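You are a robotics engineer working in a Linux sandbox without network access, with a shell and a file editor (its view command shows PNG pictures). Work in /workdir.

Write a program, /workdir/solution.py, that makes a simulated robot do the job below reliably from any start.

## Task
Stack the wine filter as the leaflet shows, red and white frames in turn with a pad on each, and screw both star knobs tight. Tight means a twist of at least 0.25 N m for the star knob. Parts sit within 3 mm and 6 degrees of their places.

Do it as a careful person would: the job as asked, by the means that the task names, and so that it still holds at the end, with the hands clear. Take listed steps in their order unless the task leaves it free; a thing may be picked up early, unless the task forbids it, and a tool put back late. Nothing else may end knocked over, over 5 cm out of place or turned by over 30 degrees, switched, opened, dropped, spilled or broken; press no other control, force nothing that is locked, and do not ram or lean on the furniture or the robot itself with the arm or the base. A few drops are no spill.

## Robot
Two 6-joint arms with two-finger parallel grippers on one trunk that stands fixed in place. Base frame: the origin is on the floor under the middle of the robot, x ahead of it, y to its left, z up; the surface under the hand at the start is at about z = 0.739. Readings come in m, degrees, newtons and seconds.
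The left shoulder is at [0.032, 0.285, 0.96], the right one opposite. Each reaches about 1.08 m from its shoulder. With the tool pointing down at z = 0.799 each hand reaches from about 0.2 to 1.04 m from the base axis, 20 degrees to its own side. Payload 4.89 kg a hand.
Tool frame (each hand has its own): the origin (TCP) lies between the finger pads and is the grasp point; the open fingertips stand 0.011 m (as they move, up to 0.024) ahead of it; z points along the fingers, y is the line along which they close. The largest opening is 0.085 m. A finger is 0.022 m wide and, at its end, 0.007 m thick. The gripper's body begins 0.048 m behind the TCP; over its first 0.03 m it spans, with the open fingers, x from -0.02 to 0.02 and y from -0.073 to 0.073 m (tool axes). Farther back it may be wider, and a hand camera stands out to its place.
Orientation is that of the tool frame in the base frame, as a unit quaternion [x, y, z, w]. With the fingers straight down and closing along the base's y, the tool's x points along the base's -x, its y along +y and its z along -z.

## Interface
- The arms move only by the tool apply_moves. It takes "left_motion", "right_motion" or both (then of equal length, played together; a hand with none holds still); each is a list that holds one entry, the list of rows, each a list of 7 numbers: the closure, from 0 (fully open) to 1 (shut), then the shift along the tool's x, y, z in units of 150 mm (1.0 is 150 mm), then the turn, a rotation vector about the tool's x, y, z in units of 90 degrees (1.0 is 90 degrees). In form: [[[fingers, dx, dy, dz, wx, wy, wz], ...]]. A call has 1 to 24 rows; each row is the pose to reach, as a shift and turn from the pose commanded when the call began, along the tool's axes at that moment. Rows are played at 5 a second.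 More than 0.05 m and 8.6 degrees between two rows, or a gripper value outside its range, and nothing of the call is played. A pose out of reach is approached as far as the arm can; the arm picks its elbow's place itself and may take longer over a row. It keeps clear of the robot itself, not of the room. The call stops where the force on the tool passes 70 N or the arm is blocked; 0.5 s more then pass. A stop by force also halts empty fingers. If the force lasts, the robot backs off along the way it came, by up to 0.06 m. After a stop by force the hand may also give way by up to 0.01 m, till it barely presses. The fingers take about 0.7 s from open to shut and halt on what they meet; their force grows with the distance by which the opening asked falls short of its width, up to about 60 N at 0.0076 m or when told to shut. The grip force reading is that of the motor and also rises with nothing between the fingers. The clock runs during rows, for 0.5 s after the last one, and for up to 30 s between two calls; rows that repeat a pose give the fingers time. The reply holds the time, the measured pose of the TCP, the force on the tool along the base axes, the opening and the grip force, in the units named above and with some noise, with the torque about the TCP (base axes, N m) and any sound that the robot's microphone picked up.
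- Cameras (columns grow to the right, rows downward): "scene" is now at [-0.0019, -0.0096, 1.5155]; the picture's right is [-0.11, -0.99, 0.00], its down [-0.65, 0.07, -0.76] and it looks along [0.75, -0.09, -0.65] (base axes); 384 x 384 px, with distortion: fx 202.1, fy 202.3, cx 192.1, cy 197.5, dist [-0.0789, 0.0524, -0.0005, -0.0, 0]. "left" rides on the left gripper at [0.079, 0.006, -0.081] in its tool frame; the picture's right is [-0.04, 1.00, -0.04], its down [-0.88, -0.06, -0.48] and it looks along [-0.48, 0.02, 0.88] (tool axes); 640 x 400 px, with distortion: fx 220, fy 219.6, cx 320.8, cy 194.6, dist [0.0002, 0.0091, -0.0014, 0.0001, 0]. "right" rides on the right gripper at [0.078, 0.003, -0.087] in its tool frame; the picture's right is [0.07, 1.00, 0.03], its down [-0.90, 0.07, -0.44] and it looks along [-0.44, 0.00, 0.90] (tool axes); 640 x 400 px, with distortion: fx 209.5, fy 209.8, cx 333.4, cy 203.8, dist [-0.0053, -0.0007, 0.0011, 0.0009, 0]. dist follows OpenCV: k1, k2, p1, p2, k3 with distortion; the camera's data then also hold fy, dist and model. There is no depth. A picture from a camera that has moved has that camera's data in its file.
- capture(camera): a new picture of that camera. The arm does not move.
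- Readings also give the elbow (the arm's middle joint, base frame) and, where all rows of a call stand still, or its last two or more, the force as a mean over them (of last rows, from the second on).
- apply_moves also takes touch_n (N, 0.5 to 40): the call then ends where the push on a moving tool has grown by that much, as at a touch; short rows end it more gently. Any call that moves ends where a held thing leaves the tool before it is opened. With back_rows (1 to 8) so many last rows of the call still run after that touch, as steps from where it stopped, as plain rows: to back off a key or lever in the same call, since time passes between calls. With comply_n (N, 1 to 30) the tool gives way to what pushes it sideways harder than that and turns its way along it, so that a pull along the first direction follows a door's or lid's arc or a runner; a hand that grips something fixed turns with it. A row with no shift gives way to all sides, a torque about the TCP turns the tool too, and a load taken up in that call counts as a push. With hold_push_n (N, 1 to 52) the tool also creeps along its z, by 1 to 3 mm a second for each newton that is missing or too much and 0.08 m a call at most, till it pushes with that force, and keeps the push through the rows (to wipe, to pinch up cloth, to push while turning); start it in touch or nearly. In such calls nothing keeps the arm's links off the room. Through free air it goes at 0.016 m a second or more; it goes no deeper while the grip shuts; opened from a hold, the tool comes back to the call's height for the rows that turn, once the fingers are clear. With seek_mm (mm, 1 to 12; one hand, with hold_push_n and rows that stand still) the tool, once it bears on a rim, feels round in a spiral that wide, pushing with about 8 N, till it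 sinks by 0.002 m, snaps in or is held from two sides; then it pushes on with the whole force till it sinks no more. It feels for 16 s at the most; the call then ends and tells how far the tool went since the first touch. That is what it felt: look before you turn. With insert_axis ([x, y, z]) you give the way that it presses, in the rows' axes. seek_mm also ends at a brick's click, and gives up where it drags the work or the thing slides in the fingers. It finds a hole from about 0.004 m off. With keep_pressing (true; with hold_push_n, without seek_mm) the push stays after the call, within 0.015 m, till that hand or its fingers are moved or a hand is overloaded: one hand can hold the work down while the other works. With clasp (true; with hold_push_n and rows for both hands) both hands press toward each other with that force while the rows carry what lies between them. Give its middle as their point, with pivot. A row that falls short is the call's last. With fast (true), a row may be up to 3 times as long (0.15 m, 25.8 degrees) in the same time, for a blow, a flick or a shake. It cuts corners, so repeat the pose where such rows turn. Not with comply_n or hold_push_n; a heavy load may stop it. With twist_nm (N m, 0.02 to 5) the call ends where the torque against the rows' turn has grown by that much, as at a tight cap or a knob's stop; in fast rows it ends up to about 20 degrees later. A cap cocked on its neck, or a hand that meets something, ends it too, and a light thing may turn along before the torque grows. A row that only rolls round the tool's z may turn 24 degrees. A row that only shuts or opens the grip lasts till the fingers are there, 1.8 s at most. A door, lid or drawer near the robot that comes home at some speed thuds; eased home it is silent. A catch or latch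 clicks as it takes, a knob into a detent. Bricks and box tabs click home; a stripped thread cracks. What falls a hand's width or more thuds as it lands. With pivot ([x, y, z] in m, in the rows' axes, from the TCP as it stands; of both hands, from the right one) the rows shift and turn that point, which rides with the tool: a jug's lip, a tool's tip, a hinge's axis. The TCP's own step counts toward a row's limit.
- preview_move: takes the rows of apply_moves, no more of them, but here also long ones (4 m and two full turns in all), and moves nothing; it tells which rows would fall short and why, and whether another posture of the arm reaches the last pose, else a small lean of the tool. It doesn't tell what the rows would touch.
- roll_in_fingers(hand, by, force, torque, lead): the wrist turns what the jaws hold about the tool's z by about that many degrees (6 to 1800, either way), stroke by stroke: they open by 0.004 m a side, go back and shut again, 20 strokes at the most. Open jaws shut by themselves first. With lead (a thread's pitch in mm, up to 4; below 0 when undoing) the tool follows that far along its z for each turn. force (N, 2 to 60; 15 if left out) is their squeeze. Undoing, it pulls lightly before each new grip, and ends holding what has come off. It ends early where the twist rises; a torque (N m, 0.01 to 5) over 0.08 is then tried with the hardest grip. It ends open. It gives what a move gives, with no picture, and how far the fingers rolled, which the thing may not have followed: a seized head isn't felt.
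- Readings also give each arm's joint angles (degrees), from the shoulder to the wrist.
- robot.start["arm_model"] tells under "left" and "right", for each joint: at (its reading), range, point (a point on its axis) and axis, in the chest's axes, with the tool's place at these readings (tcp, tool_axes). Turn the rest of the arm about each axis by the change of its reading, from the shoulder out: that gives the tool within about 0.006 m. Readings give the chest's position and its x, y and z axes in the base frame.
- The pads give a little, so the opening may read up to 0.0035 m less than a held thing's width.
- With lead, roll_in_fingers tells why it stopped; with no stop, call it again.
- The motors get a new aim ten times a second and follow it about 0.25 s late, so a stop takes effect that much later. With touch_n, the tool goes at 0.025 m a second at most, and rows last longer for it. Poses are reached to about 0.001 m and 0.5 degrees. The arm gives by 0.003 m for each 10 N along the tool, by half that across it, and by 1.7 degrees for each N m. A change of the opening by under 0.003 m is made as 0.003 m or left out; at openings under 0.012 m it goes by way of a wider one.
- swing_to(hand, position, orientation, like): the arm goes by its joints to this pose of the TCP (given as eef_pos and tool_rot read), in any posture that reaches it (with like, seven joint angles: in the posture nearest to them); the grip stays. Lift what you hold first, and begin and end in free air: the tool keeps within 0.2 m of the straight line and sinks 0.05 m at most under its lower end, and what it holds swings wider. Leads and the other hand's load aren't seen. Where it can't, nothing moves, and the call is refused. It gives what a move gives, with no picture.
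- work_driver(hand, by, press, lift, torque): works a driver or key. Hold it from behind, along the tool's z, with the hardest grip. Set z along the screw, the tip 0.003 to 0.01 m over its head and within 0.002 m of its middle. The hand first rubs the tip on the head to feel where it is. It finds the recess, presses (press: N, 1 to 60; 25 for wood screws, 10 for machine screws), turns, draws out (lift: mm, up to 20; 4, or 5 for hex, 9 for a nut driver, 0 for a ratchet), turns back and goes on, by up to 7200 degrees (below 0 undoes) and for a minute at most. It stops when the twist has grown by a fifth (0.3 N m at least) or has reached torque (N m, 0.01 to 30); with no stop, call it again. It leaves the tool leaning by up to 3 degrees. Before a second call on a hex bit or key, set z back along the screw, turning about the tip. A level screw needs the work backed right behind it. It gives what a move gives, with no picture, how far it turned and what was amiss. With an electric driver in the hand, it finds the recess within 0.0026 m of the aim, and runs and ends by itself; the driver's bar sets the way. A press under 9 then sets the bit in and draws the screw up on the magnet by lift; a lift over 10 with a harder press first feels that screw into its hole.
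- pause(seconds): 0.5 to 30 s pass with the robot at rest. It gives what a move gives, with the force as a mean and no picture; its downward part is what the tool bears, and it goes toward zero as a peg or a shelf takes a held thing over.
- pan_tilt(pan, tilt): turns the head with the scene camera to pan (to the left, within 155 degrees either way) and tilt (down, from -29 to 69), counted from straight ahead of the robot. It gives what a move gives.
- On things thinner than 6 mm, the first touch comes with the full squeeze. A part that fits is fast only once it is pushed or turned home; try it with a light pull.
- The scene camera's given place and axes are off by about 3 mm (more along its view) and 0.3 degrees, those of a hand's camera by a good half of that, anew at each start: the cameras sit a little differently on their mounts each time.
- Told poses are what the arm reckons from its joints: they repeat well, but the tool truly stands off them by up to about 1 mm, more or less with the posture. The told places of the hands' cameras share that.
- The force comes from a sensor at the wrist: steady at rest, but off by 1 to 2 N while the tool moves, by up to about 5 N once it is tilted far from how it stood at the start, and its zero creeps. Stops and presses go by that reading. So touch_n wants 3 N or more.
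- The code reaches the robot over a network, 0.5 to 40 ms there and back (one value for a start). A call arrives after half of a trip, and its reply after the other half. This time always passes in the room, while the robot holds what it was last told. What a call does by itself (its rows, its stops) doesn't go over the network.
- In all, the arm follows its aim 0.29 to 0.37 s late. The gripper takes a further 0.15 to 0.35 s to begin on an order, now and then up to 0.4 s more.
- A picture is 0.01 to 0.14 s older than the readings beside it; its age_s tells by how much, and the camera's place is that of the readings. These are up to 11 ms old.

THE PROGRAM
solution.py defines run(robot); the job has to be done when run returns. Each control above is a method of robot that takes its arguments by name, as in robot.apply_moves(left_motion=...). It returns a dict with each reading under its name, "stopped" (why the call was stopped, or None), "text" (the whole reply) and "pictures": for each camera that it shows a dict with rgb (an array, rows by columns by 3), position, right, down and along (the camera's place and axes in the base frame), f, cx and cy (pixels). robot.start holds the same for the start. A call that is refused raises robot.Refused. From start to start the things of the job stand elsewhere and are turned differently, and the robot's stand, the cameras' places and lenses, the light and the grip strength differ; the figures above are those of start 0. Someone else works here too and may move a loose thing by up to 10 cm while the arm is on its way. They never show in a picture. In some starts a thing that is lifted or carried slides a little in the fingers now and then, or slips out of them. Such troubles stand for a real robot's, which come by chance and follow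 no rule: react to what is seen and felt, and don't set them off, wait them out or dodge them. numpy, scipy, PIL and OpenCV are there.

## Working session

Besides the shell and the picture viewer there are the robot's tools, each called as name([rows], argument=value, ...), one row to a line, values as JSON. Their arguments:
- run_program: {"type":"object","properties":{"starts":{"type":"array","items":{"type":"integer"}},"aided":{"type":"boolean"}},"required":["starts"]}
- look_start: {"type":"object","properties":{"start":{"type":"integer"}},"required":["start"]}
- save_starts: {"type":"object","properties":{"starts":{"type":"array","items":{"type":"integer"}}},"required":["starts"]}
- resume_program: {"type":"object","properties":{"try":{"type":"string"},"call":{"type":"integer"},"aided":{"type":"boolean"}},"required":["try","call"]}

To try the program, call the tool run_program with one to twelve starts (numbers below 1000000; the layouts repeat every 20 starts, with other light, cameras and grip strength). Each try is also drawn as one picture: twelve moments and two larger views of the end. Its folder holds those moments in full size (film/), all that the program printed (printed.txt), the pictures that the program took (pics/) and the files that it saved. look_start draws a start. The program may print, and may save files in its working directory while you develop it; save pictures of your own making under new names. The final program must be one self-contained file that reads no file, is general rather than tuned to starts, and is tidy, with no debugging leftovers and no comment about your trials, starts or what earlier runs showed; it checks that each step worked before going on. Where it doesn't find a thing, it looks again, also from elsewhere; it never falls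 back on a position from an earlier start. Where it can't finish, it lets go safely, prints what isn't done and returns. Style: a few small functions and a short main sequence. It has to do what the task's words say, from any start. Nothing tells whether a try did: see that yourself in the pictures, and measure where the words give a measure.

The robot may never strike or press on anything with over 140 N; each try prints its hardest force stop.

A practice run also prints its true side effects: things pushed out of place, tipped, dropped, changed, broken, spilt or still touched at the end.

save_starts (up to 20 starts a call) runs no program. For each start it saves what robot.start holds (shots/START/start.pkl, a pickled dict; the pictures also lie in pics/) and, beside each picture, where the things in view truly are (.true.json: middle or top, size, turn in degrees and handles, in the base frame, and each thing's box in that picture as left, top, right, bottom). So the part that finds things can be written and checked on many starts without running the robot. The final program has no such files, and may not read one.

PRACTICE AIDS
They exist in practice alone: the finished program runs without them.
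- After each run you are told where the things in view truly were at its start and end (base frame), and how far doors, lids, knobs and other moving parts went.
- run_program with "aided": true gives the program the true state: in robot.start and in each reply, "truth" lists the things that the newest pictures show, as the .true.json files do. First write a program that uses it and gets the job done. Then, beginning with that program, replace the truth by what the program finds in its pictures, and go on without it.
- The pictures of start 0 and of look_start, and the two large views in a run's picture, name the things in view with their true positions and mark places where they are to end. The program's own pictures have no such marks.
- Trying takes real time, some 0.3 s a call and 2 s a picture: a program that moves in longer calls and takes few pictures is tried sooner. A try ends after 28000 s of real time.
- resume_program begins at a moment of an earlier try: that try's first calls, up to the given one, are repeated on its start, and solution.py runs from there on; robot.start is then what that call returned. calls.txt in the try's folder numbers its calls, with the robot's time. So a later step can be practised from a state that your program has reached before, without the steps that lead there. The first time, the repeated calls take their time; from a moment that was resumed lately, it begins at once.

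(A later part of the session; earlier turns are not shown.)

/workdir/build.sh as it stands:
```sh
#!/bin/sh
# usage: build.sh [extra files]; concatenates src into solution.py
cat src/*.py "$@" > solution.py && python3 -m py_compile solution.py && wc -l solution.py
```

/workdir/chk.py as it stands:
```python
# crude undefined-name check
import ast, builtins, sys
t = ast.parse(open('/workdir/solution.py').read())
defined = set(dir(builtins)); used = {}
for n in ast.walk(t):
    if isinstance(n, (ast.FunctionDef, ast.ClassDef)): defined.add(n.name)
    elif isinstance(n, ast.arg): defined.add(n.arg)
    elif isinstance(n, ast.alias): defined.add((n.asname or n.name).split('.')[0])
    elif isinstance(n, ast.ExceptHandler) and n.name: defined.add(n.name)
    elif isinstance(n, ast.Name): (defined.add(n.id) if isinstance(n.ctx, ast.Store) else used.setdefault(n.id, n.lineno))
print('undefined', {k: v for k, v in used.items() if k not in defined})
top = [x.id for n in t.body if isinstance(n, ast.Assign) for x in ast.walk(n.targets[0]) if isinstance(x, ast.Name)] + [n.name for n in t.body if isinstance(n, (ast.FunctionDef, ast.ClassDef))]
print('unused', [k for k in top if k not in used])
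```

```bash
cd /workdir && cat src/c_small.py src/d_move.py src/e_bench.py
```

```text
def find_washers(view, ground, half=FIELD):
    """Washers, as if they lay at the height of `ground`."""
    things = []
    for spot in discs(view, ground, half, WASHER_RADIUS, 0.55, brassiness, 6)[:12]:
        frame = refine(view, "washer", rigid(spot, ground[:3, :3]), [0.005, 0.005, 0, 0, 0, 0], (0.003, 0.001))
        if support(view, frame, EDGES["washer"]) > 0.7 and is_brass(view, frame):
            things.append(Thing("washer", frame))
    return things


def is_brass(view, frame):
    inside, outside = (brassiness(view.colours(apply(frame, radius * circle(36)))) for radius in (0.008, 0.0155))
    return np.median(inside) > np.percentile(outside, 85) + 0.12


def triangulate_washer(views, guess):
    rays = [(view.eye, washer.pose[:3, 3] - view.eye) for view in views for washer in find_washers(view, guess, 0.022)]
    if len(rays) < 2:
        return None
    middle = least_squares(lambda p: np.concatenate([np.cross(p - eye, ray) / norm(ray) for eye, ray in rays]), guess[:3, 3])
    return Thing("washer", rigid(middle.x, guess[:3, :3])) if np.abs(middle.fun).max() < 0.002 else None


def find_barbs(view, base):
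    """The pose of the base by its two brass hose barbs, or None. On a stretched grid they look round."""
    level = base @ pose(0, *BARB[1:] * view.scale)
    spots = discs(view, level @ np.diag([1, 2.5, 1, 1]), 0.18, 0.0045, 0.7, brassiness, 6)
    for a, b in itertools.permutations(spots[:12], 2):
        if abs(norm(a - b) - 2 * BARB[0] * view.scale) < 0.002 and (a - b) @ base[:3, 0] > 0.1:
            return pose(*(a + b) / 2, yaw_of(a - b)) @ inv(level) @ base
    return None


def knob_sketch(view, knob):
    """How dark a knob looks on the level plane through its middle: walls dark, level faces lighter."""
    image, face = np.zeros((91, 91), np.uint8), 240 - 90 * abs(knob[2, 2])
    layers = [(z, STAR, 255) for z in np.linspace(-0.002, STAR_HALF - 0.0015, 10)]
    layers += [(z, STAR * (1.1 + 80 * z), face) for z in np.linspace(-STAR_HALF, -0.0025, 6)]
    layers += [(z, HUB, 255) for z in np.linspace(-HUB_END + 0.0005, -STAR_HALF - 0.0005, 15)]
    layers += [(STAR_HALF - 0.0007, 0.92 * STAR, face), (-HUB_END, HUB, face), (-HUB_END - 0.0001, 0.45 * HUB, 255)]
    towards = apply(inv(knob), view.eye)[2]
    for z, shape, value in sorted(layers, key=lambda layer: layer[0] * towards):
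        points = view.on_level(apply(knob, (shape + [0, 0, z]) * view.scale), knob[2, 3]) - knob[:3, 3]
        cv2.fillPoly(image, [np.int32(np.round(16 * (points[:, :2] / SKETCH_STEP + 45)))], value, shift=4)
    return image.astype(np.float32)


def fit_knob(views, place, floors):
    """Score and pose of the best knob near a place: upright, on its side or upside down on one of the floors."""
    patch = grid(pose(*place), 0.07, SKETCH_STEP)
    images = [contours(darkness(view.colours(patch)), 0.04) for view in views]

    def match(yaw, roll):
        knob = pose(*place, yaw, roll=roll)
        heights = np.add(floors, KNOB_HEIGHT[roll] * views[0].scale)
        spots = np.vstack([grid(pose(*place[:2], z), 0.02, SKETCH_STEP) for z in heights])
        score = 0
        for view, image in zip(views, images):
            fits = cv2.matchTemplate(image, contours(knob_sketch(view, knob), 20), cv2.TM_CCOEFF_NORMED)
            lookup = (view.on_level(spots, place[2]) - patch[0, 0])[..., :2] / SKETCH_STEP - 45
            score += cv2.remap(fits, np.float32(lookup), None, cv2.INTER_LINEAR) / len(views)
        return score.max(), yaw, roll, pose(*spots.reshape(-1, 3)[score.argmax()], yaw, roll=roll)

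    trials = [(yaw, roll) for roll in KNOB_HEIGHT for yaw in range(0, 360 if roll == 90 else 60, 12)]
    _, yaw, roll, _ = max(itertools.starmap(match, trials), key=first)
    score, _, _, knob = max((match(yaw + change, roll) for change in range(-8, 9, 2)), key=first)
    return score, knob


def find_knobs(view, ground, floors):
    things = []
    for spot in discs(view, ground @ pose(z=0.006), FIELD, 0.019, 0.45, fineness=6)[:16]:
        shade = darkness(view.colours(grid(pose(*spot), 0.035, 0.002)))
        clear_of_fingers = view.pixels(spot)[1] < view.centre[1]
        if clear_of_fingers and np.percentile(shade, 98) > np.median(shade) + 0.25:
            score, knob = fit_knob([view], spot, floors)
            if score > KNOB_SCORE:
                things.append(Thing("knob", knob))
    return things


def first_colour(view, sheet):
    """The leaflet's top row has two frames, one each side of its middle. The left one comes first."""
    points = grid(sheet, 0.27, 0.002)
    colours, height = view.colours(points), points[..., 2] - sheet[2, 3]
    ink = np.abs(cv2.Laplacian(darkness(colours), -1)) > 0.25
    red = ndimage.binary_opening(colours[..., 0] > 1.7 * colours[..., 1] + 12)
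    red_columns = np.nonzero(red & (np.abs(height - 0.205) < 0.035))[1]
    ink_columns = np.nonzero(ink & (np.abs(height - 0.125) < 0.035))[1]
    if min(len(red_columns), len(ink_columns)) < 15:
        return None
    return "red" if np.median(red_columns) < np.median(ink_columns) else "white"


# ---------------------------------------------------------------- moving

TIP, WIDEST = 0.023, 0.0853
DOWN = pose(pitch=180)


class Arm:
    """One arm. `aim` is the pose it was last told, `tcp` the one it reads; it travels at the height `ceiling`."""

    def __init__(self, robot, side):
        self.robot, self.side, self.sign = robot, side, 1 if side == "left" else -1
        self.root = np.array([0.06, 0.42 * self.sign, 0.96])
        self.home = pose(0.35, 0.6 * self.sign, 1.03) @ DOWN
        self.camera_error, self.opening, self.ceiling, self.other = np.zeros(9), WIDEST, 0.97, None
        self.read(robot.start)
        self.aim = self.tcp

    def read(self, reply):
        position, quaternion, self.width, self.force, self.torque = (
            np.array(reply[f"{self.side}_{name}"]) for name in ("eef_pos", "tool_rot", "width", "contact_force", "ft_torque"))
        self.tcp = rigid(position, Rotation.from_quat(quaternion).as_matrix())

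    def posture(self, tool):
        """Where the forearm ends for a tool pose, and how far the last joint is rolled."""
        wrist = apply(tool, [0, 0, -0.242])
        ahead = (wrist - self.root)[:2]
        heading = np.arctan2(ahead[1], ahead[0]) + self.sign * np.arcsin(min(0.127 / norm(ahead), 1))
        sideways = np.array([-np.sin(heading), np.cos(heading), 0])
        link = np.cross(tool[:3, 2], sideways)
        roll = np.degrees(np.arctan2(link @ tool[:3, 1], -link @ tool[:3, 0]))
        return wrist - 0.1 * link / norm(link) + self.sign * 0.127 * sideways, roll

    def stretch(self, tool):
        return norm(self.posture(tool)[0] - self.root)

    def reaches(self, tool):
        wrist = tool @ pose(z=-0.242)
        return (self.stretch(tool) < 0.805 and abs(self.posture(tool)[1]) < 165 and wrist[0, 3] > 0.3
                and min(apart(tool, self.other.home), apart(wrist, self.other.home)) > 0.27)

    def above(self, tool):
        tool = at_height(tool, max(tool[2, 3], self.ceiling))
        while self.stretch(tool) > 0.808:
            tool = pose(*0.005 * (self.root - tool[:3, 3])[:2]) @ tool
        return tool

    def line(self, start, goal, step=0.045):
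        """Poses on the way to a goal. What is held level stays so, and the last joint rolls the way round that it can."""
        change, axis = start[:3, :3].T @ goal[:3, :3], -(start + goal)[2, :3] / norm((start + goal)[2, :3])
        quaternion = Rotation.from_matrix(change).as_quat()
        roll = 2 * np.degrees(np.arctan2(quaternion[:3] @ axis, quaternion[3]))
        roll += 360 * round((self.posture(goal)[1] - self.posture(start)[1] - roll) / 360)
        lean, shift = turn_of(change @ turn(-roll * axis)), goal[:3, 3] - start[:3, 3]
        count = int(max(norm(shift) / step, np.hypot(roll, norm(lean)) / 8)) + 1
        return [rigid(start[:3, 3] + t * shift, start[:3, :3] @ turn(t * lean) @ turn(t * roll * axis))
                for t in np.arange(1, count + 1) / count]

    def play(self, poses, **options):
        """Go through the poses; return why the hand stopped short, or an empty text."""
        for part in np.array_split(np.array(poses), (len(poses) + 21) // 22):
            rows = [np.r_[1 - self.opening / WIDEST, row[:3, 3] / 0.15, turn_of(row) / 90].tolist()
                    for row in inv(self.aim) @ part]
            reply = self.robot.apply_moves(**{f"{self.side}_motion": [rows]}, **options)
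            self.read(reply)
            start, self.aim, stop = self.aim, part[-1], reply["stopped"] or ""
            if "row's line" in stop:
                way = (self.aim - start)[:3, 3]
                self.aim = pose(*way * (way @ (self.tcp - self.aim)[:3, 3]) / (way @ way)) @ self.aim
            elif stop or gap(self.aim, self.tcp) > 0.012:
                self.aim, stop = self.tcp, stop or "out of reach"
            if "left the tool" in stop:
                raise Lost("it left the fingers")
            if stop:
                return stop
        return ""

    def move(self, goal, step=0.045, **options):
        return self.play(self.line(self.aim, goal, step), **options)

    def grip(self, opening):
        self.opening = np.clip(opening, 0, WIDEST)
        self.play([self.aim] * 4)

    def travel(self, goal, opening=None):
        """Up, over and down through free air."""
        if self.aim[2, 3] < self.ceiling - 0.01:
            clear = pose(z=0.01) @ self.aim
            self.play(self.line(self.aim, clear, 0.006) + self.line(clear, self.above(self.aim), 0.03))
        self.opening = self.opening if opening is None else opening
        for _ in range(3):
            route = [self.aim]
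            for waypoint in self.line(self.aim, self.above(goal)):
                route += self.line(route[-1], self.above(waypoint), 0.048)
            self.play(route[1:] + route[-1:] + self.line(route[-1], goal, 0.03))
            drift = inv(self.aim) @ self.tcp
            if gap(self.aim, self.tcp) < 0.004 and gap(self.aim, goal) < 0.001:
                self.aim = self.aim @ nudge(0.4 * np.r_[drift[:3, 3], turn_of(drift)])
                return
            self.aim = self.tcp
        raise Lost(f"the {self.side} hand does not get to its goal")

    def park(self):
        if gap(self.aim, self.home) > 0.02:
            self.travel(self.home, WIDEST)

    def viewpoint(self, place, aside=0.0, height=0.15, ahead=0.04):
        """A tool pose to look at a place along its x; the hand leans as much as its reach demands."""
        axis = np.cross([0, 0, 1], self.root - place[:3, 3])
        for lean in range(0, 45, 3):
            leaning = rigid(place[:3, 3], turn(lean * axis / norm(axis)) @ place[:3, :3])
            tool = leaning @ pose(ahead, aside, height) @ DOWN
            if self.stretch(at_height(tool, max(tool[2, 3], self.ceiling))) < 0.805:
                break
        return self.above(tool)

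    def look(self, scale, tool=None):
        if tool is not None:
            self.other.park()
            self.travel(tool, WIDEST)
        return View(self.robot.capture(camera=self.side)["pictures"][self.side], self.camera_error, scale)


# ---------------------------------------------------------------- finding things

class Bench:
    """What is known of the work. `base` lies on the base's top between the rods, with y away from the robot."""

    def __init__(self, robot):
        self.main, self.helper = Arm(robot, "left"), Arm(robot, "right")
        self.main.other, self.helper.other = self.helper, self.main
        self.base, self.scale = pose(z=0.739 - TABLE, yaw=-90), 1.0
        self.things, self.fitted, self.bare, self.load = [], [], [], None

    def at(self, x, y, z=0.0, yaw=0.0):
        return self.base @ pose(x, y, z * self.scale, yaw)

    def floors(self):
        return [self.at(0, 0, z)[2, 3] for z in (TABLE, BOARD)]

    def ground(self, view, z):
        """The level patch at height z that a view shows best."""
        level = self.at(0, 0, z)
        return rigid(view.on_level(view.eye + 2 * view.pose[:3, 2] - [0, 0, 1], level[2, 3]), level[:3, :3])

    def is_loose(self, thing):
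        """Whether a thing lies on the bench, and is neither on the rods nor a part of the base or the leaflet."""
        x, y, z = apply(inv(self.base), thing.pose[:3, 3]) / self.scale
        on_rods = np.hypot(abs(x) - ROD * (thing.kind in SMALL), y) < 0.005
        in_base = thing.kind in SMALL and abs(x) < 0.085 and -0.08 < y < 0.055 and z < 0.02
        return abs(x) < 0.58 and y < LEAFLET + 0.12 * (abs(x) > 0.28) and not on_rods and not in_base

    def nearest_arm(self, place):
        tool = rigid(place[:3, 3], DOWN[:3, :3])
        return self.main if self.main.reaches(tool) else min(self.main, self.helper, key=lambda arm: arm.stretch(tool))


def find_base(bench):
    """The base is the one square of ports with a wide slab round it."""
    for x, y in itertools.product((0.72, 0.6, 0.8), (0.05, -0.2, 0.25)):
        arm = bench.main if y > 0 else bench.helper
        view = arm.look(1.0, arm.above(pose(x, y) @ DOWN))
        for both in squares(view, bench.ground(view, 0)):
            slab, frame = max(((support(view, f, EDGES["base"], 0.002), f) for f in both), key=first)
            if slab > 0.7 and slab > max(support(view, f, SHEET, 0.002) for f in both) + 0.15:
                return pose(*frame[:3, 3], yaw_of(frame[:3, 0]) % 180 - 180)
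    raise Stuck("the filter base is not to be seen")


def sight_ports(bench, arm, stations):
    """The base's ports as the arm sees them from each station: yaw, shift aside and height."""
    for yaw, aside, height in stations:
        view = arm.look(1.0, arm.viewpoint(bench.at(0, 0, 0, 90 + yaw), aside, height, 0.03))
        for frame, _ in squares(view, bench.base):
            if apart(frame, bench.base) < 0.03:
                frame = min((frame @ pose(yaw=90 * k) for k in range(4)), key=lambda f: gap(f, bench.base))
                yield arm, view, *ports(view, frame, 0.002)


def calibrate(bench):
    """Find the base's pose, the kit's scale and the errors of both cameras, by pictures and one touch."""
    main, helper = sorted((bench.main, bench.helper), key=lambda arm: arm.stretch(bench.at(0, 0, 0.1, 90) @ DOWN))
    bench.main, bench.helper = main, helper
    main.ceiling = helper.ceiling = bench.base[2, 3] + 0.135
    sightings = list(sight_ports(bench, helper, [(0, 0, 0.15), (0, 0.14 * helper.sign, 0.15)]))
    sightings += sight_ports(bench, main, [(0, 0.1, 0.13), (0, -0.1, 0.13), (90, 0, 0.13), (0, 0, 0.21), (-90, 0, 0.13)])
    main.travel(bench.at(0, 0, TIP + 0.02) @ DOWN, 0.0)
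    main.move(bench.at(0, 0, TIP - 0.02) @ DOWN, 0.0015, touch_n=3)
    main.move(pose(z=0.004) @ main.aim)
    if len(sightings) < 4 or not main.move(pose(z=-0.008) @ main.aim, 0.0007, touch_n=3):
        raise Stuck("the filter base cannot be measured")
    start = at_height(bench.base, main.tcp[2, 3] - TIP - 0.0005)
    slack = np.array([0.003] * 3 + [0.2] * 3 + [0.003, 1, 1])

    def misfit(x):
        bench.base, bench.scale = start @ pose(*x[:2] / 100, 0, x[2]), 1 + x[3] / 100
        main.camera_error, helper.camera_error = x[4:13] * slack, x[13:] * slack
        rows = [x[4:]]
        for arm, view, numbers, seen in sightings:
            view.correct(arm.camera_error)
            rows.append((view.pixels(apply(bench.base, PORTS[numbers] * bench.scale)) - seen).ravel()
                        / (0.2 if arm is main else 0.5))
        return np.concatenate(rows)

    misfit(least_squares(misfit, np.zeros(22)).x)
    main.ceiling = helper.ceiling = bench.base[2, 3] + 0.15


def note(bench, view):
    """Remember the loose things that a view shows, and return them."""
    ground, seen = bench.ground(view, RIB), []
    plates = [t.pose for t in bench.things if t.kind == "plate" and view.shows(t.pose[:3, 3])]
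    plates += plate_shapes(view, ground) + plate_shapes(view, ground @ pose(z=TABLE - BOARD))
    for thing in (*find_sheets(view, ground), *find_plate(view, plates), *find_knobs(view, ground, bench.floors()),
                  *find_washers(view, ground), *find_washers(view, bench.at(0, 0, 0.07), 0.06)):
        if bench.is_loose(thing):
            bench.things = [t for t in bench.things if t.kind != thing.kind or apart(t.pose, thing.pose) > 0.03] + [thing]
            seen.append(thing)
    return [thing for thing in seen if thing in bench.things]


def is_bare(view, spot):
    points = grid(spot, 0.08, 0.002)
    slopes = np.gradient(cv2.GaussianBlur(darkness(view.colours(points)), (0, 0), 1))
    return view.shows(points).all() and np.hypot(*slopes).max() < 0.06


def survey(bench, shift=0.0):
    """Look over the whole bench for parts, and for bare spots in front of the base to set parts down on."""
    spots = [bench.at(x, y, TABLE) for y in (-0.21, -0.26) for x in np.linspace(-0.24, 0.24, 7)]
    rows, views = [0.13 - shift, -shift, -0.13 - shift, -0.26 - shift], []
    for column in (0.33 + shift, shift, -0.33 - shift):
        rows.reverse()
        arm = min(bench.main, bench.helper, key=lambda a: norm(a.root - bench.at(column * bench.main.sign, 0)[:3, 3]))
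        for row in rows:
            views.append(arm.look(bench.scale, arm.viewpoint(bench.at(column * bench.main.sign, row, 0, 90), height=0.18)))
            note(bench, views[-1])
    bench.bare = [spot for spot in spots if any(is_bare(view, spot) for view in views)]


def read_leaflet(bench):
    """The colours of the frames from the bottom up."""
    for aside in (0, 0.06, -0.06):
        tool = bench.at(aside, 0.12, 0.26, 90) @ pose(pitch=-40) @ DOWN
        colour = first_colour(bench.main.look(bench.scale, bench.main.above(tool)), bench.at(0, 0.2, TABLE) @ pose(roll=63))
        if colour:
            return 2 * (FRAMES if colour == FRAMES[0] else FRAMES[::-1])
    raise Stuck("the leaflet cannot be read")


def examine(bench, thing):
    """Look closely at a thing; return it as it lies now, or None if it is not there."""
    arm, place = bench.nearest_arm(thing.pose), pose(*thing.pose[:2, 3], bench.base[2, 3], yaw_of(bench.base[:3, 1]))
    asides = (0.16 * arm.sign, -0.16 * arm.sign, 0) if thing.kind in SMALL else (0,)
    views = [arm.look(bench.scale, arm.viewpoint(place, aside)) for aside in asides]
    near = [t for t in note(bench, views[-1]) if t.kind == thing.kind and apart(t.pose, thing.pose) < 0.04] + [thing]
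    bench.things = [t for t in bench.things if t not in near]
    if thing.kind == "knob":
        score, frame = fit_knob(views, near[0].pose[:3, 3], bench.floors())
        found = Thing("knob", frame) if score > KNOB_SCORE else None
    elif thing.kind == "washer":
        found = triangulate_washer(views, near[0].pose)
        found = found and triangulate_washer(views, found.pose)
    else:
        found = None if near[0] is thing else near[0]
    if found:
        bench.things = [t for t in bench.things if t.kind not in SMALL or apart(t.pose, found.pose) > 0.025] + [found]
    return found


def locate(bench, kind):
    """The nearest loose thing of a kind, freshly seen."""
    for shift in (None, 0.06, 0.0):
        if shift is not None:
            survey(bench, shift)
        for _ in range(6):
            known = [thing for thing in bench.things if thing.kind == kind]
            thing = known and examine(bench, min(known, key=lambda t: apart(t.pose, bench.at(-0.05 * bench.main.sign, -0.23))))
            if thing:
                return thing
    raise Stuck(f"no loose {NAMES[kind]} is to be seen")
```

```bash
cd /workdir && cat src/f_plan.py; cat dev.py
```

```text
# ---------------------------------------------------------------- choosing a grasp

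LEANS = (0, -10, 10, -20, 20, -30, 30, -45, -60)


@dataclass
class Hold:
    """A way to hold a thing; it also counts turned half round. With the `good` leans the thing can go on the rods."""
    width: float
    depth: float
    heading: float
    good: tuple = ()
    cost: float = 0
    x: float = 0
    y: float = 0
    cant: float = 0
    leans: tuple = LEANS
    setback: float = 0.012


@dataclass
class Grasp:
    """`tool` is the tool's pose in the frame of the thing, and `start` the thing's pose once it is gripped."""
    arm: Arm
    tool: np.ndarray
    start: np.ndarray
    width: float
    cost: float
    direct: bool


BY_EAR = [Hold(2 * EAR_SIDE, 0.0065, heading, cost=20, x=0.056) for heading in (0, 180)]
BY_BAR = [Hold(2 * BAR, 0.009, 0, LEANS[:3])] + [
    Hold(BODY - RIM, 0.009, heading, cost=15 + 3 * cant, y=PORT, cant=cant) for heading in (0, 180) for cant in (0, 12, 24)]
HOLDS = {
    "red": BY_BAR + BY_EAR,
    "white": BY_BAR + BY_EAR,
    "pad": [Hold(2 * EAR_SIDE, 0.0065, 180, (0, -10, -20, -30), x=0.056)] + BY_EAR,
    "plate": [Hold(0.0112, -0.003, 90, LEANS[:7])] + BY_EAR,
    "washer": [Hold(0.0224, 0.005, 90, LEANS[:7]), Hold(0.0224, 0.002, 0, (0,), cost=60)],
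    "flat": [Hold(0.0224, 0.005, heading, (10, -10), leans=(10, -10), setback=0.051) for heading in (0, 45, 90, 135)],
    0: [Hold(2 * STAR_FLAT, 0.0065, heading, (0,)) for heading in (0, 60, 120)],
    90: [Hold(0.034, 0.012, 90)],
    180: [Hold(2 * STAR_FLAT, 0.0055, heading) for heading in (0, 60, 120)],
}


def attitude(knob):
    return 90 * round(tilt_of(knob) / 90)


def obstacles(bench, but):
    """Top points of everything that stands on the bench."""
    shapes = {"knob": np.vstack([STAR + [0, 0, STAR_HALF], HUB - [0, 0, HUB_END]]),
              "plate": np.vstack([SHEET[:, 0], np.linspace([0, -0.028, 0.018], [0, 0.028, 0.018], 9)])}
    things = [t for t in bench.things if t is not but] + [Thing(t.kind, bench.base @ t.pose) for t in bench.fitted[-2:]]
    fixed = [[x, LEAFLET + 0.5 * z, TABLE + z] for x in np.arange(-0.27, 0.27, 0.01) for z in np.arange(0, 0.27, 0.015)]
    fixed += [[side * ROD, y, z] for side in (1, -1) for y, z in ((0.004, ROD_HEIGHT), (-0.004, ROD_HEIGHT), (-0.066, 0))]
    return np.vstack([apply(bench.base, np.vstack([fixed, EDGES["base"][:, 0] * bench.scale]))] + [
        apply(t.pose, bench.scale * (shapes[t.kind] if t.kind in shapes else EDGES[t.kind][:, 0])) for t in things])


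def risk(bench, arm, tool, width, tops):
    """A cost for a tool pose that grows as the hand, a set of balls, comes near anything; infinite if it cannot be."""
    if not arm.reaches(tool):
        return np.inf
    y = width / 2 + 0.007
    half = [(0.007, y + 0.004, 0.019, 0.004), (-0.007, y + 0.004, 0.019, 0.004), (0, y + 0.004, 0.019, 0.004),
            (0, y + 0.004, 0, 0.011), (0, y + 0.014, -0.03, 0.017), (0, 0.045, -0.068, 0.024), (0.085, 0.025, -0.1, 0.03),
            (0, 0, -0.07, 0.022), (0, 0, -0.12, 0.045), (0, 0, -0.18, 0.05), (0, 0, -0.242, 0.065)]
    balls = np.vstack([half, np.multiply(half, [1, -1, 1, 1])])
    centres, radii = np.vstack([apply(tool, balls[:, :3]), arm.posture(tool)[0]]), np.r_[balls[:, 3], 0.065]
    offsets = np.maximum(centres[:, None] - tops[norm(tops - tool[:3, 3], axis=1) < 0.4], [-np.inf, -np.inf, 0])
    room = min(np.min(norm(offsets, axis=2) - radii[:, None], initial=1),
               np.min((centres[:, 2] - radii)[radii > 0.015]) - bench.floors()[1])
    return np.inf if room < -0.006 else 10000 * max(0.003 - room, 0) + abs(arm.posture(tool)[1]) / 20


def grasps(bench, thing, tops):
    """All grasps of a thing that an arm can make, the best first. A washer off its rib needs the fingers' corners."""
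    key = attitude(thing.pose) if thing.kind == "knob" else thing.kind
    if key == "washer" and abs(thing.pose[2, 3] - bench.at(0, 0, RIB)[2, 3]) > 0.003:
        key = "flat"
    level, found = pose(roll=-key if thing.kind == "knob" else 0), []
    ways = [(hold, lean) for hold in HOLDS[key] for lean in hold.leans]
    for arm, (hold, lean), half_turn in itertools.product((bench.main, bench.helper), ways, (0, 180)):
        sine = np.sin(np.radians(lean))
        seat = level @ pose(yaw=half_turn) @ pose(hold.x * bench.scale, hold.y * bench.scale, -hold.depth)
        tool = seat @ pose(yaw=hold.heading) @ pose(-hold.setback * sine, 0, 0.011 * abs(sine), 0, lean, 180) @ pose(z=-TIP)
        start = thing.pose @ seat @ pose(roll=-hold.cant) @ inv(seat)
        direct = arm is bench.main and lean in hold.good
        cost = hold.cost + abs(lean) + 80 * (not direct) + risk(bench, arm, start @ tool, hold.width, tops)
        if cost < np.inf:
            found.append(Grasp(arm, tool, start, hold.width * bench.scale, cost, direct))
    return sorted(found, key=lambda grasp: grasp.cost)


def resting_place(bench, thing, grasp, tops, tip=0):
    """Where to set a thing down for a new grasp, a knob tipped about the line of the fingers; None if nowhere."""
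    if thing.kind == "knob":
        lying = rigid([0, 0, 0], turn(tip * (thing.pose @ grasp.tool)[:3, 1]) @ thing.pose[:3, :3])
        lying = at_height(lying, KNOB_HEIGHT[attitude(lying)] * bench.scale)
        if tip and attitude(lying) >= attitude(thing.pose) or (lying @ grasp.tool)[2, 2] > -0.45:
            return None
    else:
        lying = pose(z=THICK[thing.kind] * bench.scale)
    options = [(np.inf, None)]
    for spot, yaw in itertools.product(bench.bare, range(0, 360, 30)):
        place = spot @ pose(yaw=yaw) @ lying
        if bench.main.reaches(spot @ pose(yaw=90) @ DOWN) and norm(tops[:, :2] - spot[:2, 3], axis=1).min() > 0.085:
            askew = 1 - bench.main.sign * place[1, 2] if thing.kind == "knob" else abs(np.sin(np.radians(yaw)))
            cost = 100 * apart(spot, bench.base) + 30 * askew
            options.append((cost + risk(bench, grasp.arm, place @ grasp.tool, grasp.width, tops), place))
    return min(options, key=first)[1]


def plan(bench, thing):
    """A grasp, and the place to set the thing down first if it cannot go on the rods with that grasp."""
    tops = obstacles(bench, thing)
    options = grasps(bench, thing, tops)
    tipped = itertools.product(options, (90, -90)) if thing.kind == "knob" and attitude(thing.pose) else []
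    for grasp, tip in [*tipped, *itertools.product(options, [0])]:
        place = None if grasp.direct else resting_place(bench, thing, grasp, tops, tip)
        if grasp.direct or place is not None:
            return grasp, place
    raise Lost("no hand can take it")


# ======== DEV ========
import pickle as _pk, time as _tm
np.set_printoptions(suppress=True, linewidth=200, precision=2)
_S = {'clock': 0, 'n': 0, 'bench': None, 'ctx': [], 'truth': None}
def _six(m): return None if m is None else np.r_[m[:3, 3] * 1000, turn_of(m)].round(2)
def _rel(m): return None if m is None else _six(inv(_S['bench'].base) @ m).round(1)
def _log(*a):
    with open('log.txt', 'a') as f: _print('%6.1f' % _S['clock'], ' ' * len(_S['ctx']), *a, file=f)
_print = print
def print(*a): _log('PRINT', *a); _print('%.0f' % _S['clock'], *a)
def _safe(f):
    try: f()
    except Exception as e: _log('LOGERR', repr(e))
def _wrap(name, after=None, before=None):
    f = globals()[name]
    def g(*a, **k):
        if a and isinstance(a[0], Bench): _S['bench'] = a[0]
        if name == 'see_held': _S['held'] = a[1:]
        if before: _safe(lambda: _log(name + '>', *before(*a)))
        _S['ctx'].append(name)
        try: r = f(*a, **k)
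        finally: _S['ctx'].pop()
        if after: _safe(lambda: _log(name, *after(r, *a)))
        return r
    globals()[name] = g
def _read(self, reply, f=Arm.read):
    f(self, reply); _S['clock'] = reply['clock']
    extra = [l for l in reply.get('text', '').split('\n') if l.strip() and not l.startswith(('left_', 'right_', 'chest', 'head', 'clock', 'stopped', 'fingers rolled', 'strokes'))]
    extra = [l for l in extra if 'joints allow' not in l]
    if extra and reply['clock'] > 0: _log('TEXT', extra)
    if reply.get('stopped') and 'as much as was asked' not in reply['stopped']: _log('STOP', reply['stopped'])
    if 'fingers rolled' in reply: _log('ROLL', [l for l in reply['text'].split('\n') if not l.startswith(('left_', 'right_', 'chest', 'head', 'clock'))], _rel(self.tcp @ DOWN), self.force, self.torque, self.width)
Arm.read = _read
def _play(self, poses, f=Arm.play, **k):
    r = f(self, poses, **k)
    if k or r or gap(self.aim, self.tcp) > 0.003 or _S['ctx'][-1:] in (['thread_on'], ['wrench']):
        _log('  .', self.side[0], _S['ctx'][-1:], 'SHORT' if r == 'out of reach' else 'TOUCH' if r else '', _rel(self.tcp)[:3], 'lag', (_S['bench'].base[:3, :3].T @ (self.tcp - self.aim)[:3, 3] * 1000).round(1), turn_of(self.tcp @ inv(self.aim)).round(1), 'F', (_S['bench'].base[:3, :3].T @ self.force).round(1), 'w', self.width, *(['T', self.torque, 'yaw %.1f' % yaw_of(self.tcp[:3, 0])] if 'twist_nm' in k else []))
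    return r
Arm.play = _play
def _look(self, scale, tool=None, f=Arm.look):
    v = f(self, scale, tool); b = _S['bench']; p = dict(v.picture); p['rgb'] = cv2.imencode('.png', np.asarray(p['rgb']))[1]
    _pk.dump(dict(p=p, err=self.camera_error, scale=scale, tcp=self.tcp, base=b.base, ctx=list(_S['ctx']), truth=_S['truth'], held=_S.get('held'), side=self.side, clock=_S['clock']), open('v%03d.pkl' % _S['n'], 'wb')); _S['n'] += 1
    return v
Arm.look = _look
_v = lambda: 'v%d' % (_S['n'] - 1)
_wrap('find_base', lambda r, b: [_v(), _six(r)])
_wrap('calibrate', lambda r, b: [_v(), b.main.side, _six(b.base), 'scale %.4f' % b.scale, *[a.camera_error * ([1e3] * 3 + [1] * 3 + [100, 1, 1]) for a in (b.main, b.helper)]])
_wrap('read_leaflet', lambda r, b: [_v(), r])
_wrap('survey', lambda r, b, *a: [_v(), sorted(t.kind for t in b.things), 'bare', len(b.bare)])
_wrap('examine', lambda r, b, t: [_v(), t.kind, _rel(t.pose), '->', r and _rel(r.pose)])
_wrap('plan', lambda r, b, t: [r[0].arm.side, 'cost %.0f' % r[0].cost, 'tip', (apply(r[0].tool, [0, 0, TIP]) * 1000).round(), 'lean %.0f' % (180 - tilt_of(r[0].start @ r[0].tool)), 'place', _rel(r[1])])
_wrap('pick', lambda r, b, t, g: [g.arm.width, _six(g.tool @ r)[:3]])
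_wrap('put_down')
_wrap('see_held', lambda r, b, k, h: [_v(), _six(inv(h) @ r), 'at', _six(inv(b.base) @ b.main.tcp @ r)[:3], 'yaw %.2f' % ((yaw_of((inv(b.base) @ b.main.tcp @ r)[:3, 0]) + 90) % 180 - 90), 'tilt %.1f' % tilt_of(b.main.tcp @ r)])
_wrap('thread_on')
_wrap('lower')
_wrap('start_thread')
_wrap('tighten')
_wrap('retighten', before=lambda b, p: ['====='])
_wrap('wrench', lambda r, a: [float(r)], lambda a: ['yaw %.1f' % yaw_of(a.tcp[:3, 0])])
_wrap('find_barbs', lambda r, v, b: [_v(), r is not None and _six(inv(b) @ r)[[0, 1, 5]]])
_wrap('stir', lambda r, *a: [a[2]])
_wrap('feel_top', lambda r, *a: [round(r * 1000, 1)])
_wrap('see_fitted', lambda r, b, p: [_v(), _six(r)])
_wrap('seated')
_wrap('add', before=lambda b, p: ['=====', len(b.fitted), p.kind, 'cpu %.0f' % _tm.process_time()])
_run = run
class _Spy:
    def __init__(self, robot): self.r = robot
    def __getattr__(self, name): return getattr(self.r, name)
    def capture(self, **k):
        reply = self.r.capture(**k); _S['truth'] = reply.get('truth'); return reply
def run(robot):
    try: _run(_Spy(robot))
    except Exception:
        import traceback; _log('CRASH', traceback.format_exc()); raise
    _log('END cpu %.0f' % _tm.process_time())
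```

```bash
cd /workdir && cat src/g_job.py
```

```text
# ---------------------------------------------------------------- the job

TIGHT, PITCH, AROUND_KNOB, BEAR_DOWN = 0.36, 1.25, 0.048, 0.01
SLIPS = [(0.004, 0, 0, 0, 0, 0), (0, 0, 0.003, 0, 0, 0), (0, 0, 0, 0, 6, 0), (0, 0, 0, 0, 13, 0)]


def pick(bench, thing, grasp):
    """Grip a thing and return its pose in the tool's frame."""
    arm, tool = grasp.arm, grasp.start @ grasp.tool
    arm.other.park()
    arm.travel(pose(z=0.03) @ tool, grasp.width + 0.013)
    arm.move(tool, 0.0025, touch_n=4)
    arm.grip(grasp.width - (0.003 if thing.kind == "washer" else 0.008))
    if abs(arm.width - grasp.width) > (0.0045 if thing.kind == "knob" else 0.002):
        arm.grip(grasp.width + 0.013)
        raise Lost("the grasp missed")
    bench.load = arm, thing, grasp
    return inv(arm.aim) @ grasp.start


def release(bench):
    arm, bench.load = bench.load[0], None
    arm.grip(arm.width + 0.01)


def put_down(bench, held, place):
    arm, thing, _ = bench.load
    arm.travel(pose(z=0.018) @ place @ inv(held))
    arm.move(pose(z=-0.006) @ place @ inv(held), 0.0015, touch_n=4)
    release(bench)
    thing.pose = place


def let_go(bench):
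    """Set down whatever a hand still holds."""
    if bench.load:
        arm, thing, grasp = bench.load
        place = resting_place(bench, thing, grasp, obstacles(bench, thing))
        with suppress(Lost):
            if arm.width > arm.opening + 0.001 and place is not None:
                put_down(bench, inv(grasp.tool), place)
    bench.load = None


def fetch(bench, kind):
    """Get a part into the main hand, by way of the table if need be; return its pose in the tool's frame."""
    for _ in range(6):
        thing = locate(bench, kind)
        grasp, place = plan(bench, thing)
        held = pick(bench, thing, grasp)
        if place is None:
            return held
        put_down(bench, held, place)
    raise Lost("it does not come to lie so that it can be fitted")


def see_held(bench, kind, held):
    """How the part sits in the fingers now. A knob has to sit as it was gripped."""
    arm = bench.main
    if arm.width < arm.opening + 0.001:
        raise Lost("it left the fingers")
    view, tips = arm.look(bench.scale), pose(z=TIP)
    slack = [0.002, 0.002, 0, 0, 4 * (kind == "knob"), 0] if kind in SMALL else [0.003] * 3 + [3] * 3
    slips = [pose()] + [nudge(sign * np.array(slip)) for slip in SLIPS for sign in (1, -1)]
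    fits = [refine(view, kind, arm.tcp @ tips @ slip @ inv(tips) @ held, slack) for slip in slips]
    score, fit = max(((support(view, fit, EDGES[kind], 0.0007) + 0.06 * (fit is fits[0]), fit) for fit in fits), key=first)
    if score < 0.6 or kind == "knob" and gap(fit, arm.tcp @ held) > 0.007:
        raise Lost("it has shifted in the fingers")
    return held if kind == "knob" else inv(arm.tcp) @ fit


def thread_on(bench, kind, held, seat):
    """Get the held part over the ends of the rods, feeling round in widening spirals if it lands on them."""
    arm = bench.main
    alike = np.array([pose(yaw=yaw) for yaw in range(0, 360, 60 if kind == "knob" else 180)])
    held = max(held @ alike, key=lambda h: h[0, 0])
    brim = min(at_height(seat, bench.at(0, 0, ROD_HEIGHT + THICK[kind])[2, 3]) @ alike,
               key=lambda b: arm.stretch(b @ inv(held)) + abs(arm.posture(b @ inv(held))[1]) / 10000)
    holes = np.zeros((1, 3)) if kind in SMALL else [[ROD, 0, 0], [-ROD, 0, 0]]
    arm.travel(pose(z=0.012) @ brim @ inv(held))
    held = see_held(bench, kind, held)
    for k in itertools.chain(range(4), range(12), range(36)):
        tool = brim @ pose(*0.0006 * np.sqrt(k) * np.array([np.sin(2.4 * k), np.cos(2.4 * k)])) @ inv(held)
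        arm.move(pose(z=0.0025) @ tool, 0.004)
        arm.move(pose(z=-0.0055) @ tool, 0.0008, touch_n=3)
        held = see_held(bench, kind, held)
        sunk = brim[2, 3] - apply(arm.tcp @ held, holes)[:, 2].max()
        if sunk > 0.003:
            return held
        if sunk < -0.001 and kind in SMALL:
            held = held @ pose(z=sunk)
        arm.move(pose(z=0.006) @ arm.aim, 0.004)
    raise Lost("it does not go on the rods")


def lower(bench, kind, held, seat):
    """Slide the held part down the rods. If it catches on the shoulder under their thread, stir it under a light push."""
    arm = bench.main
    underside = (arm.aim @ held)[2, 3] - THICK[kind] * bench.scale
    lowest = min(underside, *apply(arm.aim, [[0.011, 0, TIP], [-0.011, 0, TIP]])[:, 2])
    goal = pose(z=seat[2, 3] - THICK[kind] * bench.scale - lowest) @ arm.aim
    shoulder = pose(z=bench.at(0, 0, SHOULDER)[2, 3] - underside) @ arm.aim
    if goal[2, 3] < shoulder[2, 3] - 0.0015:
        arm.move(pose(z=0.004) @ shoulder, 0.003, touch_n=5)
        for radius in (0.0007, 0.001, 0.0013, 0.0016, 0.001, 0.0013):
            if not arm.move(pose(z=-0.003) @ shoulder, 0.0008, touch_n=3) or arm.tcp[2, 3] < shoulder[2, 3] - 0.0018:
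                break
            stir(arm, arm.aim @ held, radius)
    arm.move(goal, 0.003, touch_n=6)


def stir(arm, middle, radius):
    """Circle three times under a light push, turning to and fro about a middle."""
    start = arm.aim
    arm.play([pose(*radius * circle(7)[k % 7, :2], -0.0013) @ middle @ pose(yaw=0.5 * np.sin(0.3 * k)) @ inv(middle) @ start
              for k in range(21)] + [pose(z=-0.0013) @ start])


def start_thread(bench, seat):
    """Give the knob a first twist about its rod under a light push, then let go and set the hand on the rod's axis."""
    arm = bench.main
    arm.move(pose(z=-0.004) @ arm.aim, 0.0008, touch_n=3)
    start = arm.aim
    arm.play([seat @ pose(z=-0.0015, yaw=-angle) @ inv(seat) @ start for angle in range(8, 121, 8)], twist_nm=0.2)
    release(bench)
    arm.move(rigid([*seat[:2, 3], start[2, 3]], start[:3, :3]))


def spin(arm):
    """Run the knob down its thread in the fingers; tell whether it has begun to resist."""
    start = arm.aim
    reply = arm.robot.roll_in_fingers(hand=arm.side, by=840, force=12, torque=0.08, lead=PITCH)
    arm.read(reply)
    arm.aim, arm.opening = arm.tcp, AROUND_KNOB
    arm.move(rigid(arm.aim[:3, 3], start[:3, :3]))
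    return bool(reply["stopped"])


def wrench(arm):
    """Give the knob a slow sixth of a turn, bearing down so that the filter cannot turn along; tell whether it is tight."""
    start, idle = arm.aim, arm.torque[2]
    arm.grip(0.0)
    arm.move(start @ pose(z=BEAR_DOWN), 0.002)
    for angles in np.arange(1, 61).reshape(-1, 4):
        stop = arm.play([start @ pose(z=BEAR_DOWN, yaw=angle) for angle in angles], twist_nm=TIGHT + 0.1)
        tight = "torque grew" in stop or arm.torque[2] - idle > TIGHT
        if stop or tight:
            break
    arm.move(at_height(arm.aim, arm.tcp[2, 3]), 0.003)
    arm.grip(AROUND_KNOB)
    if not tight:
        arm.move(start)
    return tight


def tighten(arm):
    """Screw the knob between the open fingers down until it is tight."""
    if not any(spin(arm) and wrench(arm) for _ in range(10)):
        raise Stuck("a star knob does not get tight")


def feel_top(bench, spot, clearance, force):
    """Press on a spot from above with shut fingers; return how far above the spot they stop."""
    arm, tool = bench.main, spot @ pose(z=TIP) @ DOWN
    arm.travel(pose(z=clearance) @ tool, 0.0)
    arm.move(pose(z=-0.005) @ tool, 0.002, touch_n=force)
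    return arm.tcp[2, 3] - tool[2, 3]


def view_filter(bench):
    """Look at the filter from above, and follow it if it has been shifted."""
    for y in (0, -0.1, 0):
        view = bench.main.look(bench.scale, bench.main.viewpoint(bench.at(0, y, 0, 90)))
        base = find_barbs(view, bench.base)
        if base is not None:
            if y == 0 and gap(base, bench.base) < 0.001:
                break
            bench.base = base
    return view


def see_fitted(bench, part):
    """The pose of a flat part on the rods relative to its place; None if it is not there."""
    view, seat = view_filter(bench), bench.base @ part.pose
    if part.kind == "washer":
        found = [washer.pose for washer in find_washers(view, seat, 0.01) if apart(washer.pose, seat) < 0.003]
    elif part.kind == "plate":
        found = [plate.pose for plate in find_plate(view, [seat, seat @ pose(z=0.015)], 0.5)]
    else:
        found = [frame for z in (0, 0.03, 0.06) for frame, _ in squares(view, seat @ pose(z=z), 0.06)]
    found = [inv(seat) @ frame @ pose(yaw=90 * k) for frame in found for k in range(4) if apart(frame, seat) < 0.005]
    return max((off for off in found if abs(yaw_of(off[:3, 0])) < 6), key=lambda off: off[2, 3], default=None)


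def seated(bench, part):
    """Whether a part lies in its place. One that has caught on the rods is worked down from its high end."""
    if part.kind == "knob":
        view_filter(bench)
        return abs(feel_top(bench, bench.base @ part.pose @ pose(z=STAR_HALF), 0.02, 3)) < 0.003
    for _ in range(6):
        off = see_fitted(bench, part)
        if off is None or off[2, 3] < -0.6 * THICK[part.kind]:
            return False
        if off[2, 3] < 0.0028:
            return True
        feel_top(bench, bench.base @ part.pose @ pose(np.clip(off[2, 0], -0.018, 0.018)), off[2, 3] + 0.03, 8)
        stir(bench.main, bench.main.aim, 0.0012)
    raise Stuck(f"the {NAMES[part.kind]} is caught on the rods")


def add(bench, part):
    """Fetch a part and fit it, trying anew after a mishap."""
    for _ in range(6):
        try:
            held, seat = fetch(bench, part.kind), bench.base @ part.pose
            held = thread_on(bench, part.kind, held, seat)
            bench.things.remove(bench.load[1])
            if part.kind == "knob":
                start_thread(bench, seat)
                tighten(bench.main)
                part.pose = pose(*part.pose[:3, 3], yaw_of((inv(bench.base) @ bench.main.aim @ DOWN)[:3, 0]))
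            else:
                lower(bench, part.kind, held, seat)
                release(bench)
        except Lost as mishap:
            print(f"{NAMES[part.kind]}: {mishap}")
            let_go(bench)
        if seated(bench, part):
            bench.fitted.append(part)
            return
    raise Stuck(f"the {NAMES[part.kind]} cannot be fitted")


def retighten(bench, knob):
    arm, tool = bench.main, bench.base @ knob.pose @ pose(z=TIP - STAR_HALF) @ DOWN
    arm.travel(pose(z=0.02) @ tool, AROUND_KNOB)
    arm.move(tool, 0.003, touch_n=4)
    if not wrench(arm):
        tighten(arm)


def parts_list(colours, scale):
    """The parts in the order of fitting, each with its place relative to the base."""
    kinds = [kind for colour in colours for kind in (colour, "pad")] + ["plate", "washer", "knob"]
    tops = np.cumsum([THICK[kind] for kind in kinds])
    return [Thing(kind, pose(x * scale, 0, top * scale))
            for kind, top in zip(kinds, tops) for x in ((ROD, -ROD) if kind in SMALL else (0,))]


def run(robot):
    bench, parts = Bench(robot), parts_list(2 * FRAMES, 1.0)
    try:
        bench.base = find_base(bench)
        calibrate(bench)
        parts = parts_list(read_leaflet(bench), bench.scale)
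        survey(bench)
        for part in parts:
            add(bench, part)
        for knob in parts[-2:]:
            retighten(bench, knob)
    except (Stuck, Lost, robot.Refused) as trouble:
        let_go(bench)
        rest = [NAMES[part.kind] for part in parts[len(bench.fitted):]] + ["the last tightening of both knobs"]
        print(f"Stopped: {trouble}. Not done: {', '.join(rest)}.")
    for arm in (bench.main, bench.helper):
        with suppress(Lost):
            arm.park()
```

```bash
cd /workdir && ./build.sh dev.py && python3 chk.py; cat sm.py lg.sh
```

```text
1197 solution.py
undefined {}
unused []
# summary of dev logs: sm.py 014
import sys, glob, re
for d in sorted(glob.glob(f'/workdir/runs/{sys.argv[1]}*')):
    out = []; cur = None
    for l in open(d + '/log.txt'):
        m = re.search(r'add> ===== (\d+) (\w+)', l)
        if m: out.append(' ' + m.group(2)[:2] + ':')
        elif 'retighten>' in l: out.append(' re:')
        elif ' calibrate v' in l: out.append(l.split()[3][0] + re.search(r'scale (\S+)', l).group(1)[:5])
        elif ' survey v' in l: out.append('S')
        elif "['thread_on'] TOUCH" in l: out.append('t')
        elif "['put_down'] " in l: out.append('R')
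        elif ' stir ' in l: out.append('s')
        elif "['feel_top']" in l: out.append('f')
        elif 'SHORT' in l: out.append('!')
        elif 'ROLL' in l: out.append('o')
        elif ' wrench ' in l: out.append('W' if float(l.split()[-1]) > 0.32 else 'w')
        elif re.search(r'examine .* None', l): out.append('?')
        elif 'PRINT' in l: out.append('{%s %s}' % (l.split()[0], l.split(':', 1)[1].strip()[:38]))
        elif 'CRASH' in l or 'LOGERR' in l: out.append('CRASH')
        elif ' END ' in l: out.append(' END ' + l.split()[0])
    print(d.split('/')[-1], ''.join(out))
#!/bin/sh
# lg.sh RUN from to
awk -v a=$2 -v b=$3 '$1>=a && $1<=b' runs/$1/log.txt | grep -v "\['thread_on'\]  " | sed -E "s/\] \[[^]]*\] F/] F/; s/ +/ /g; s/; the commanded.*//" | cut -c1-160
```

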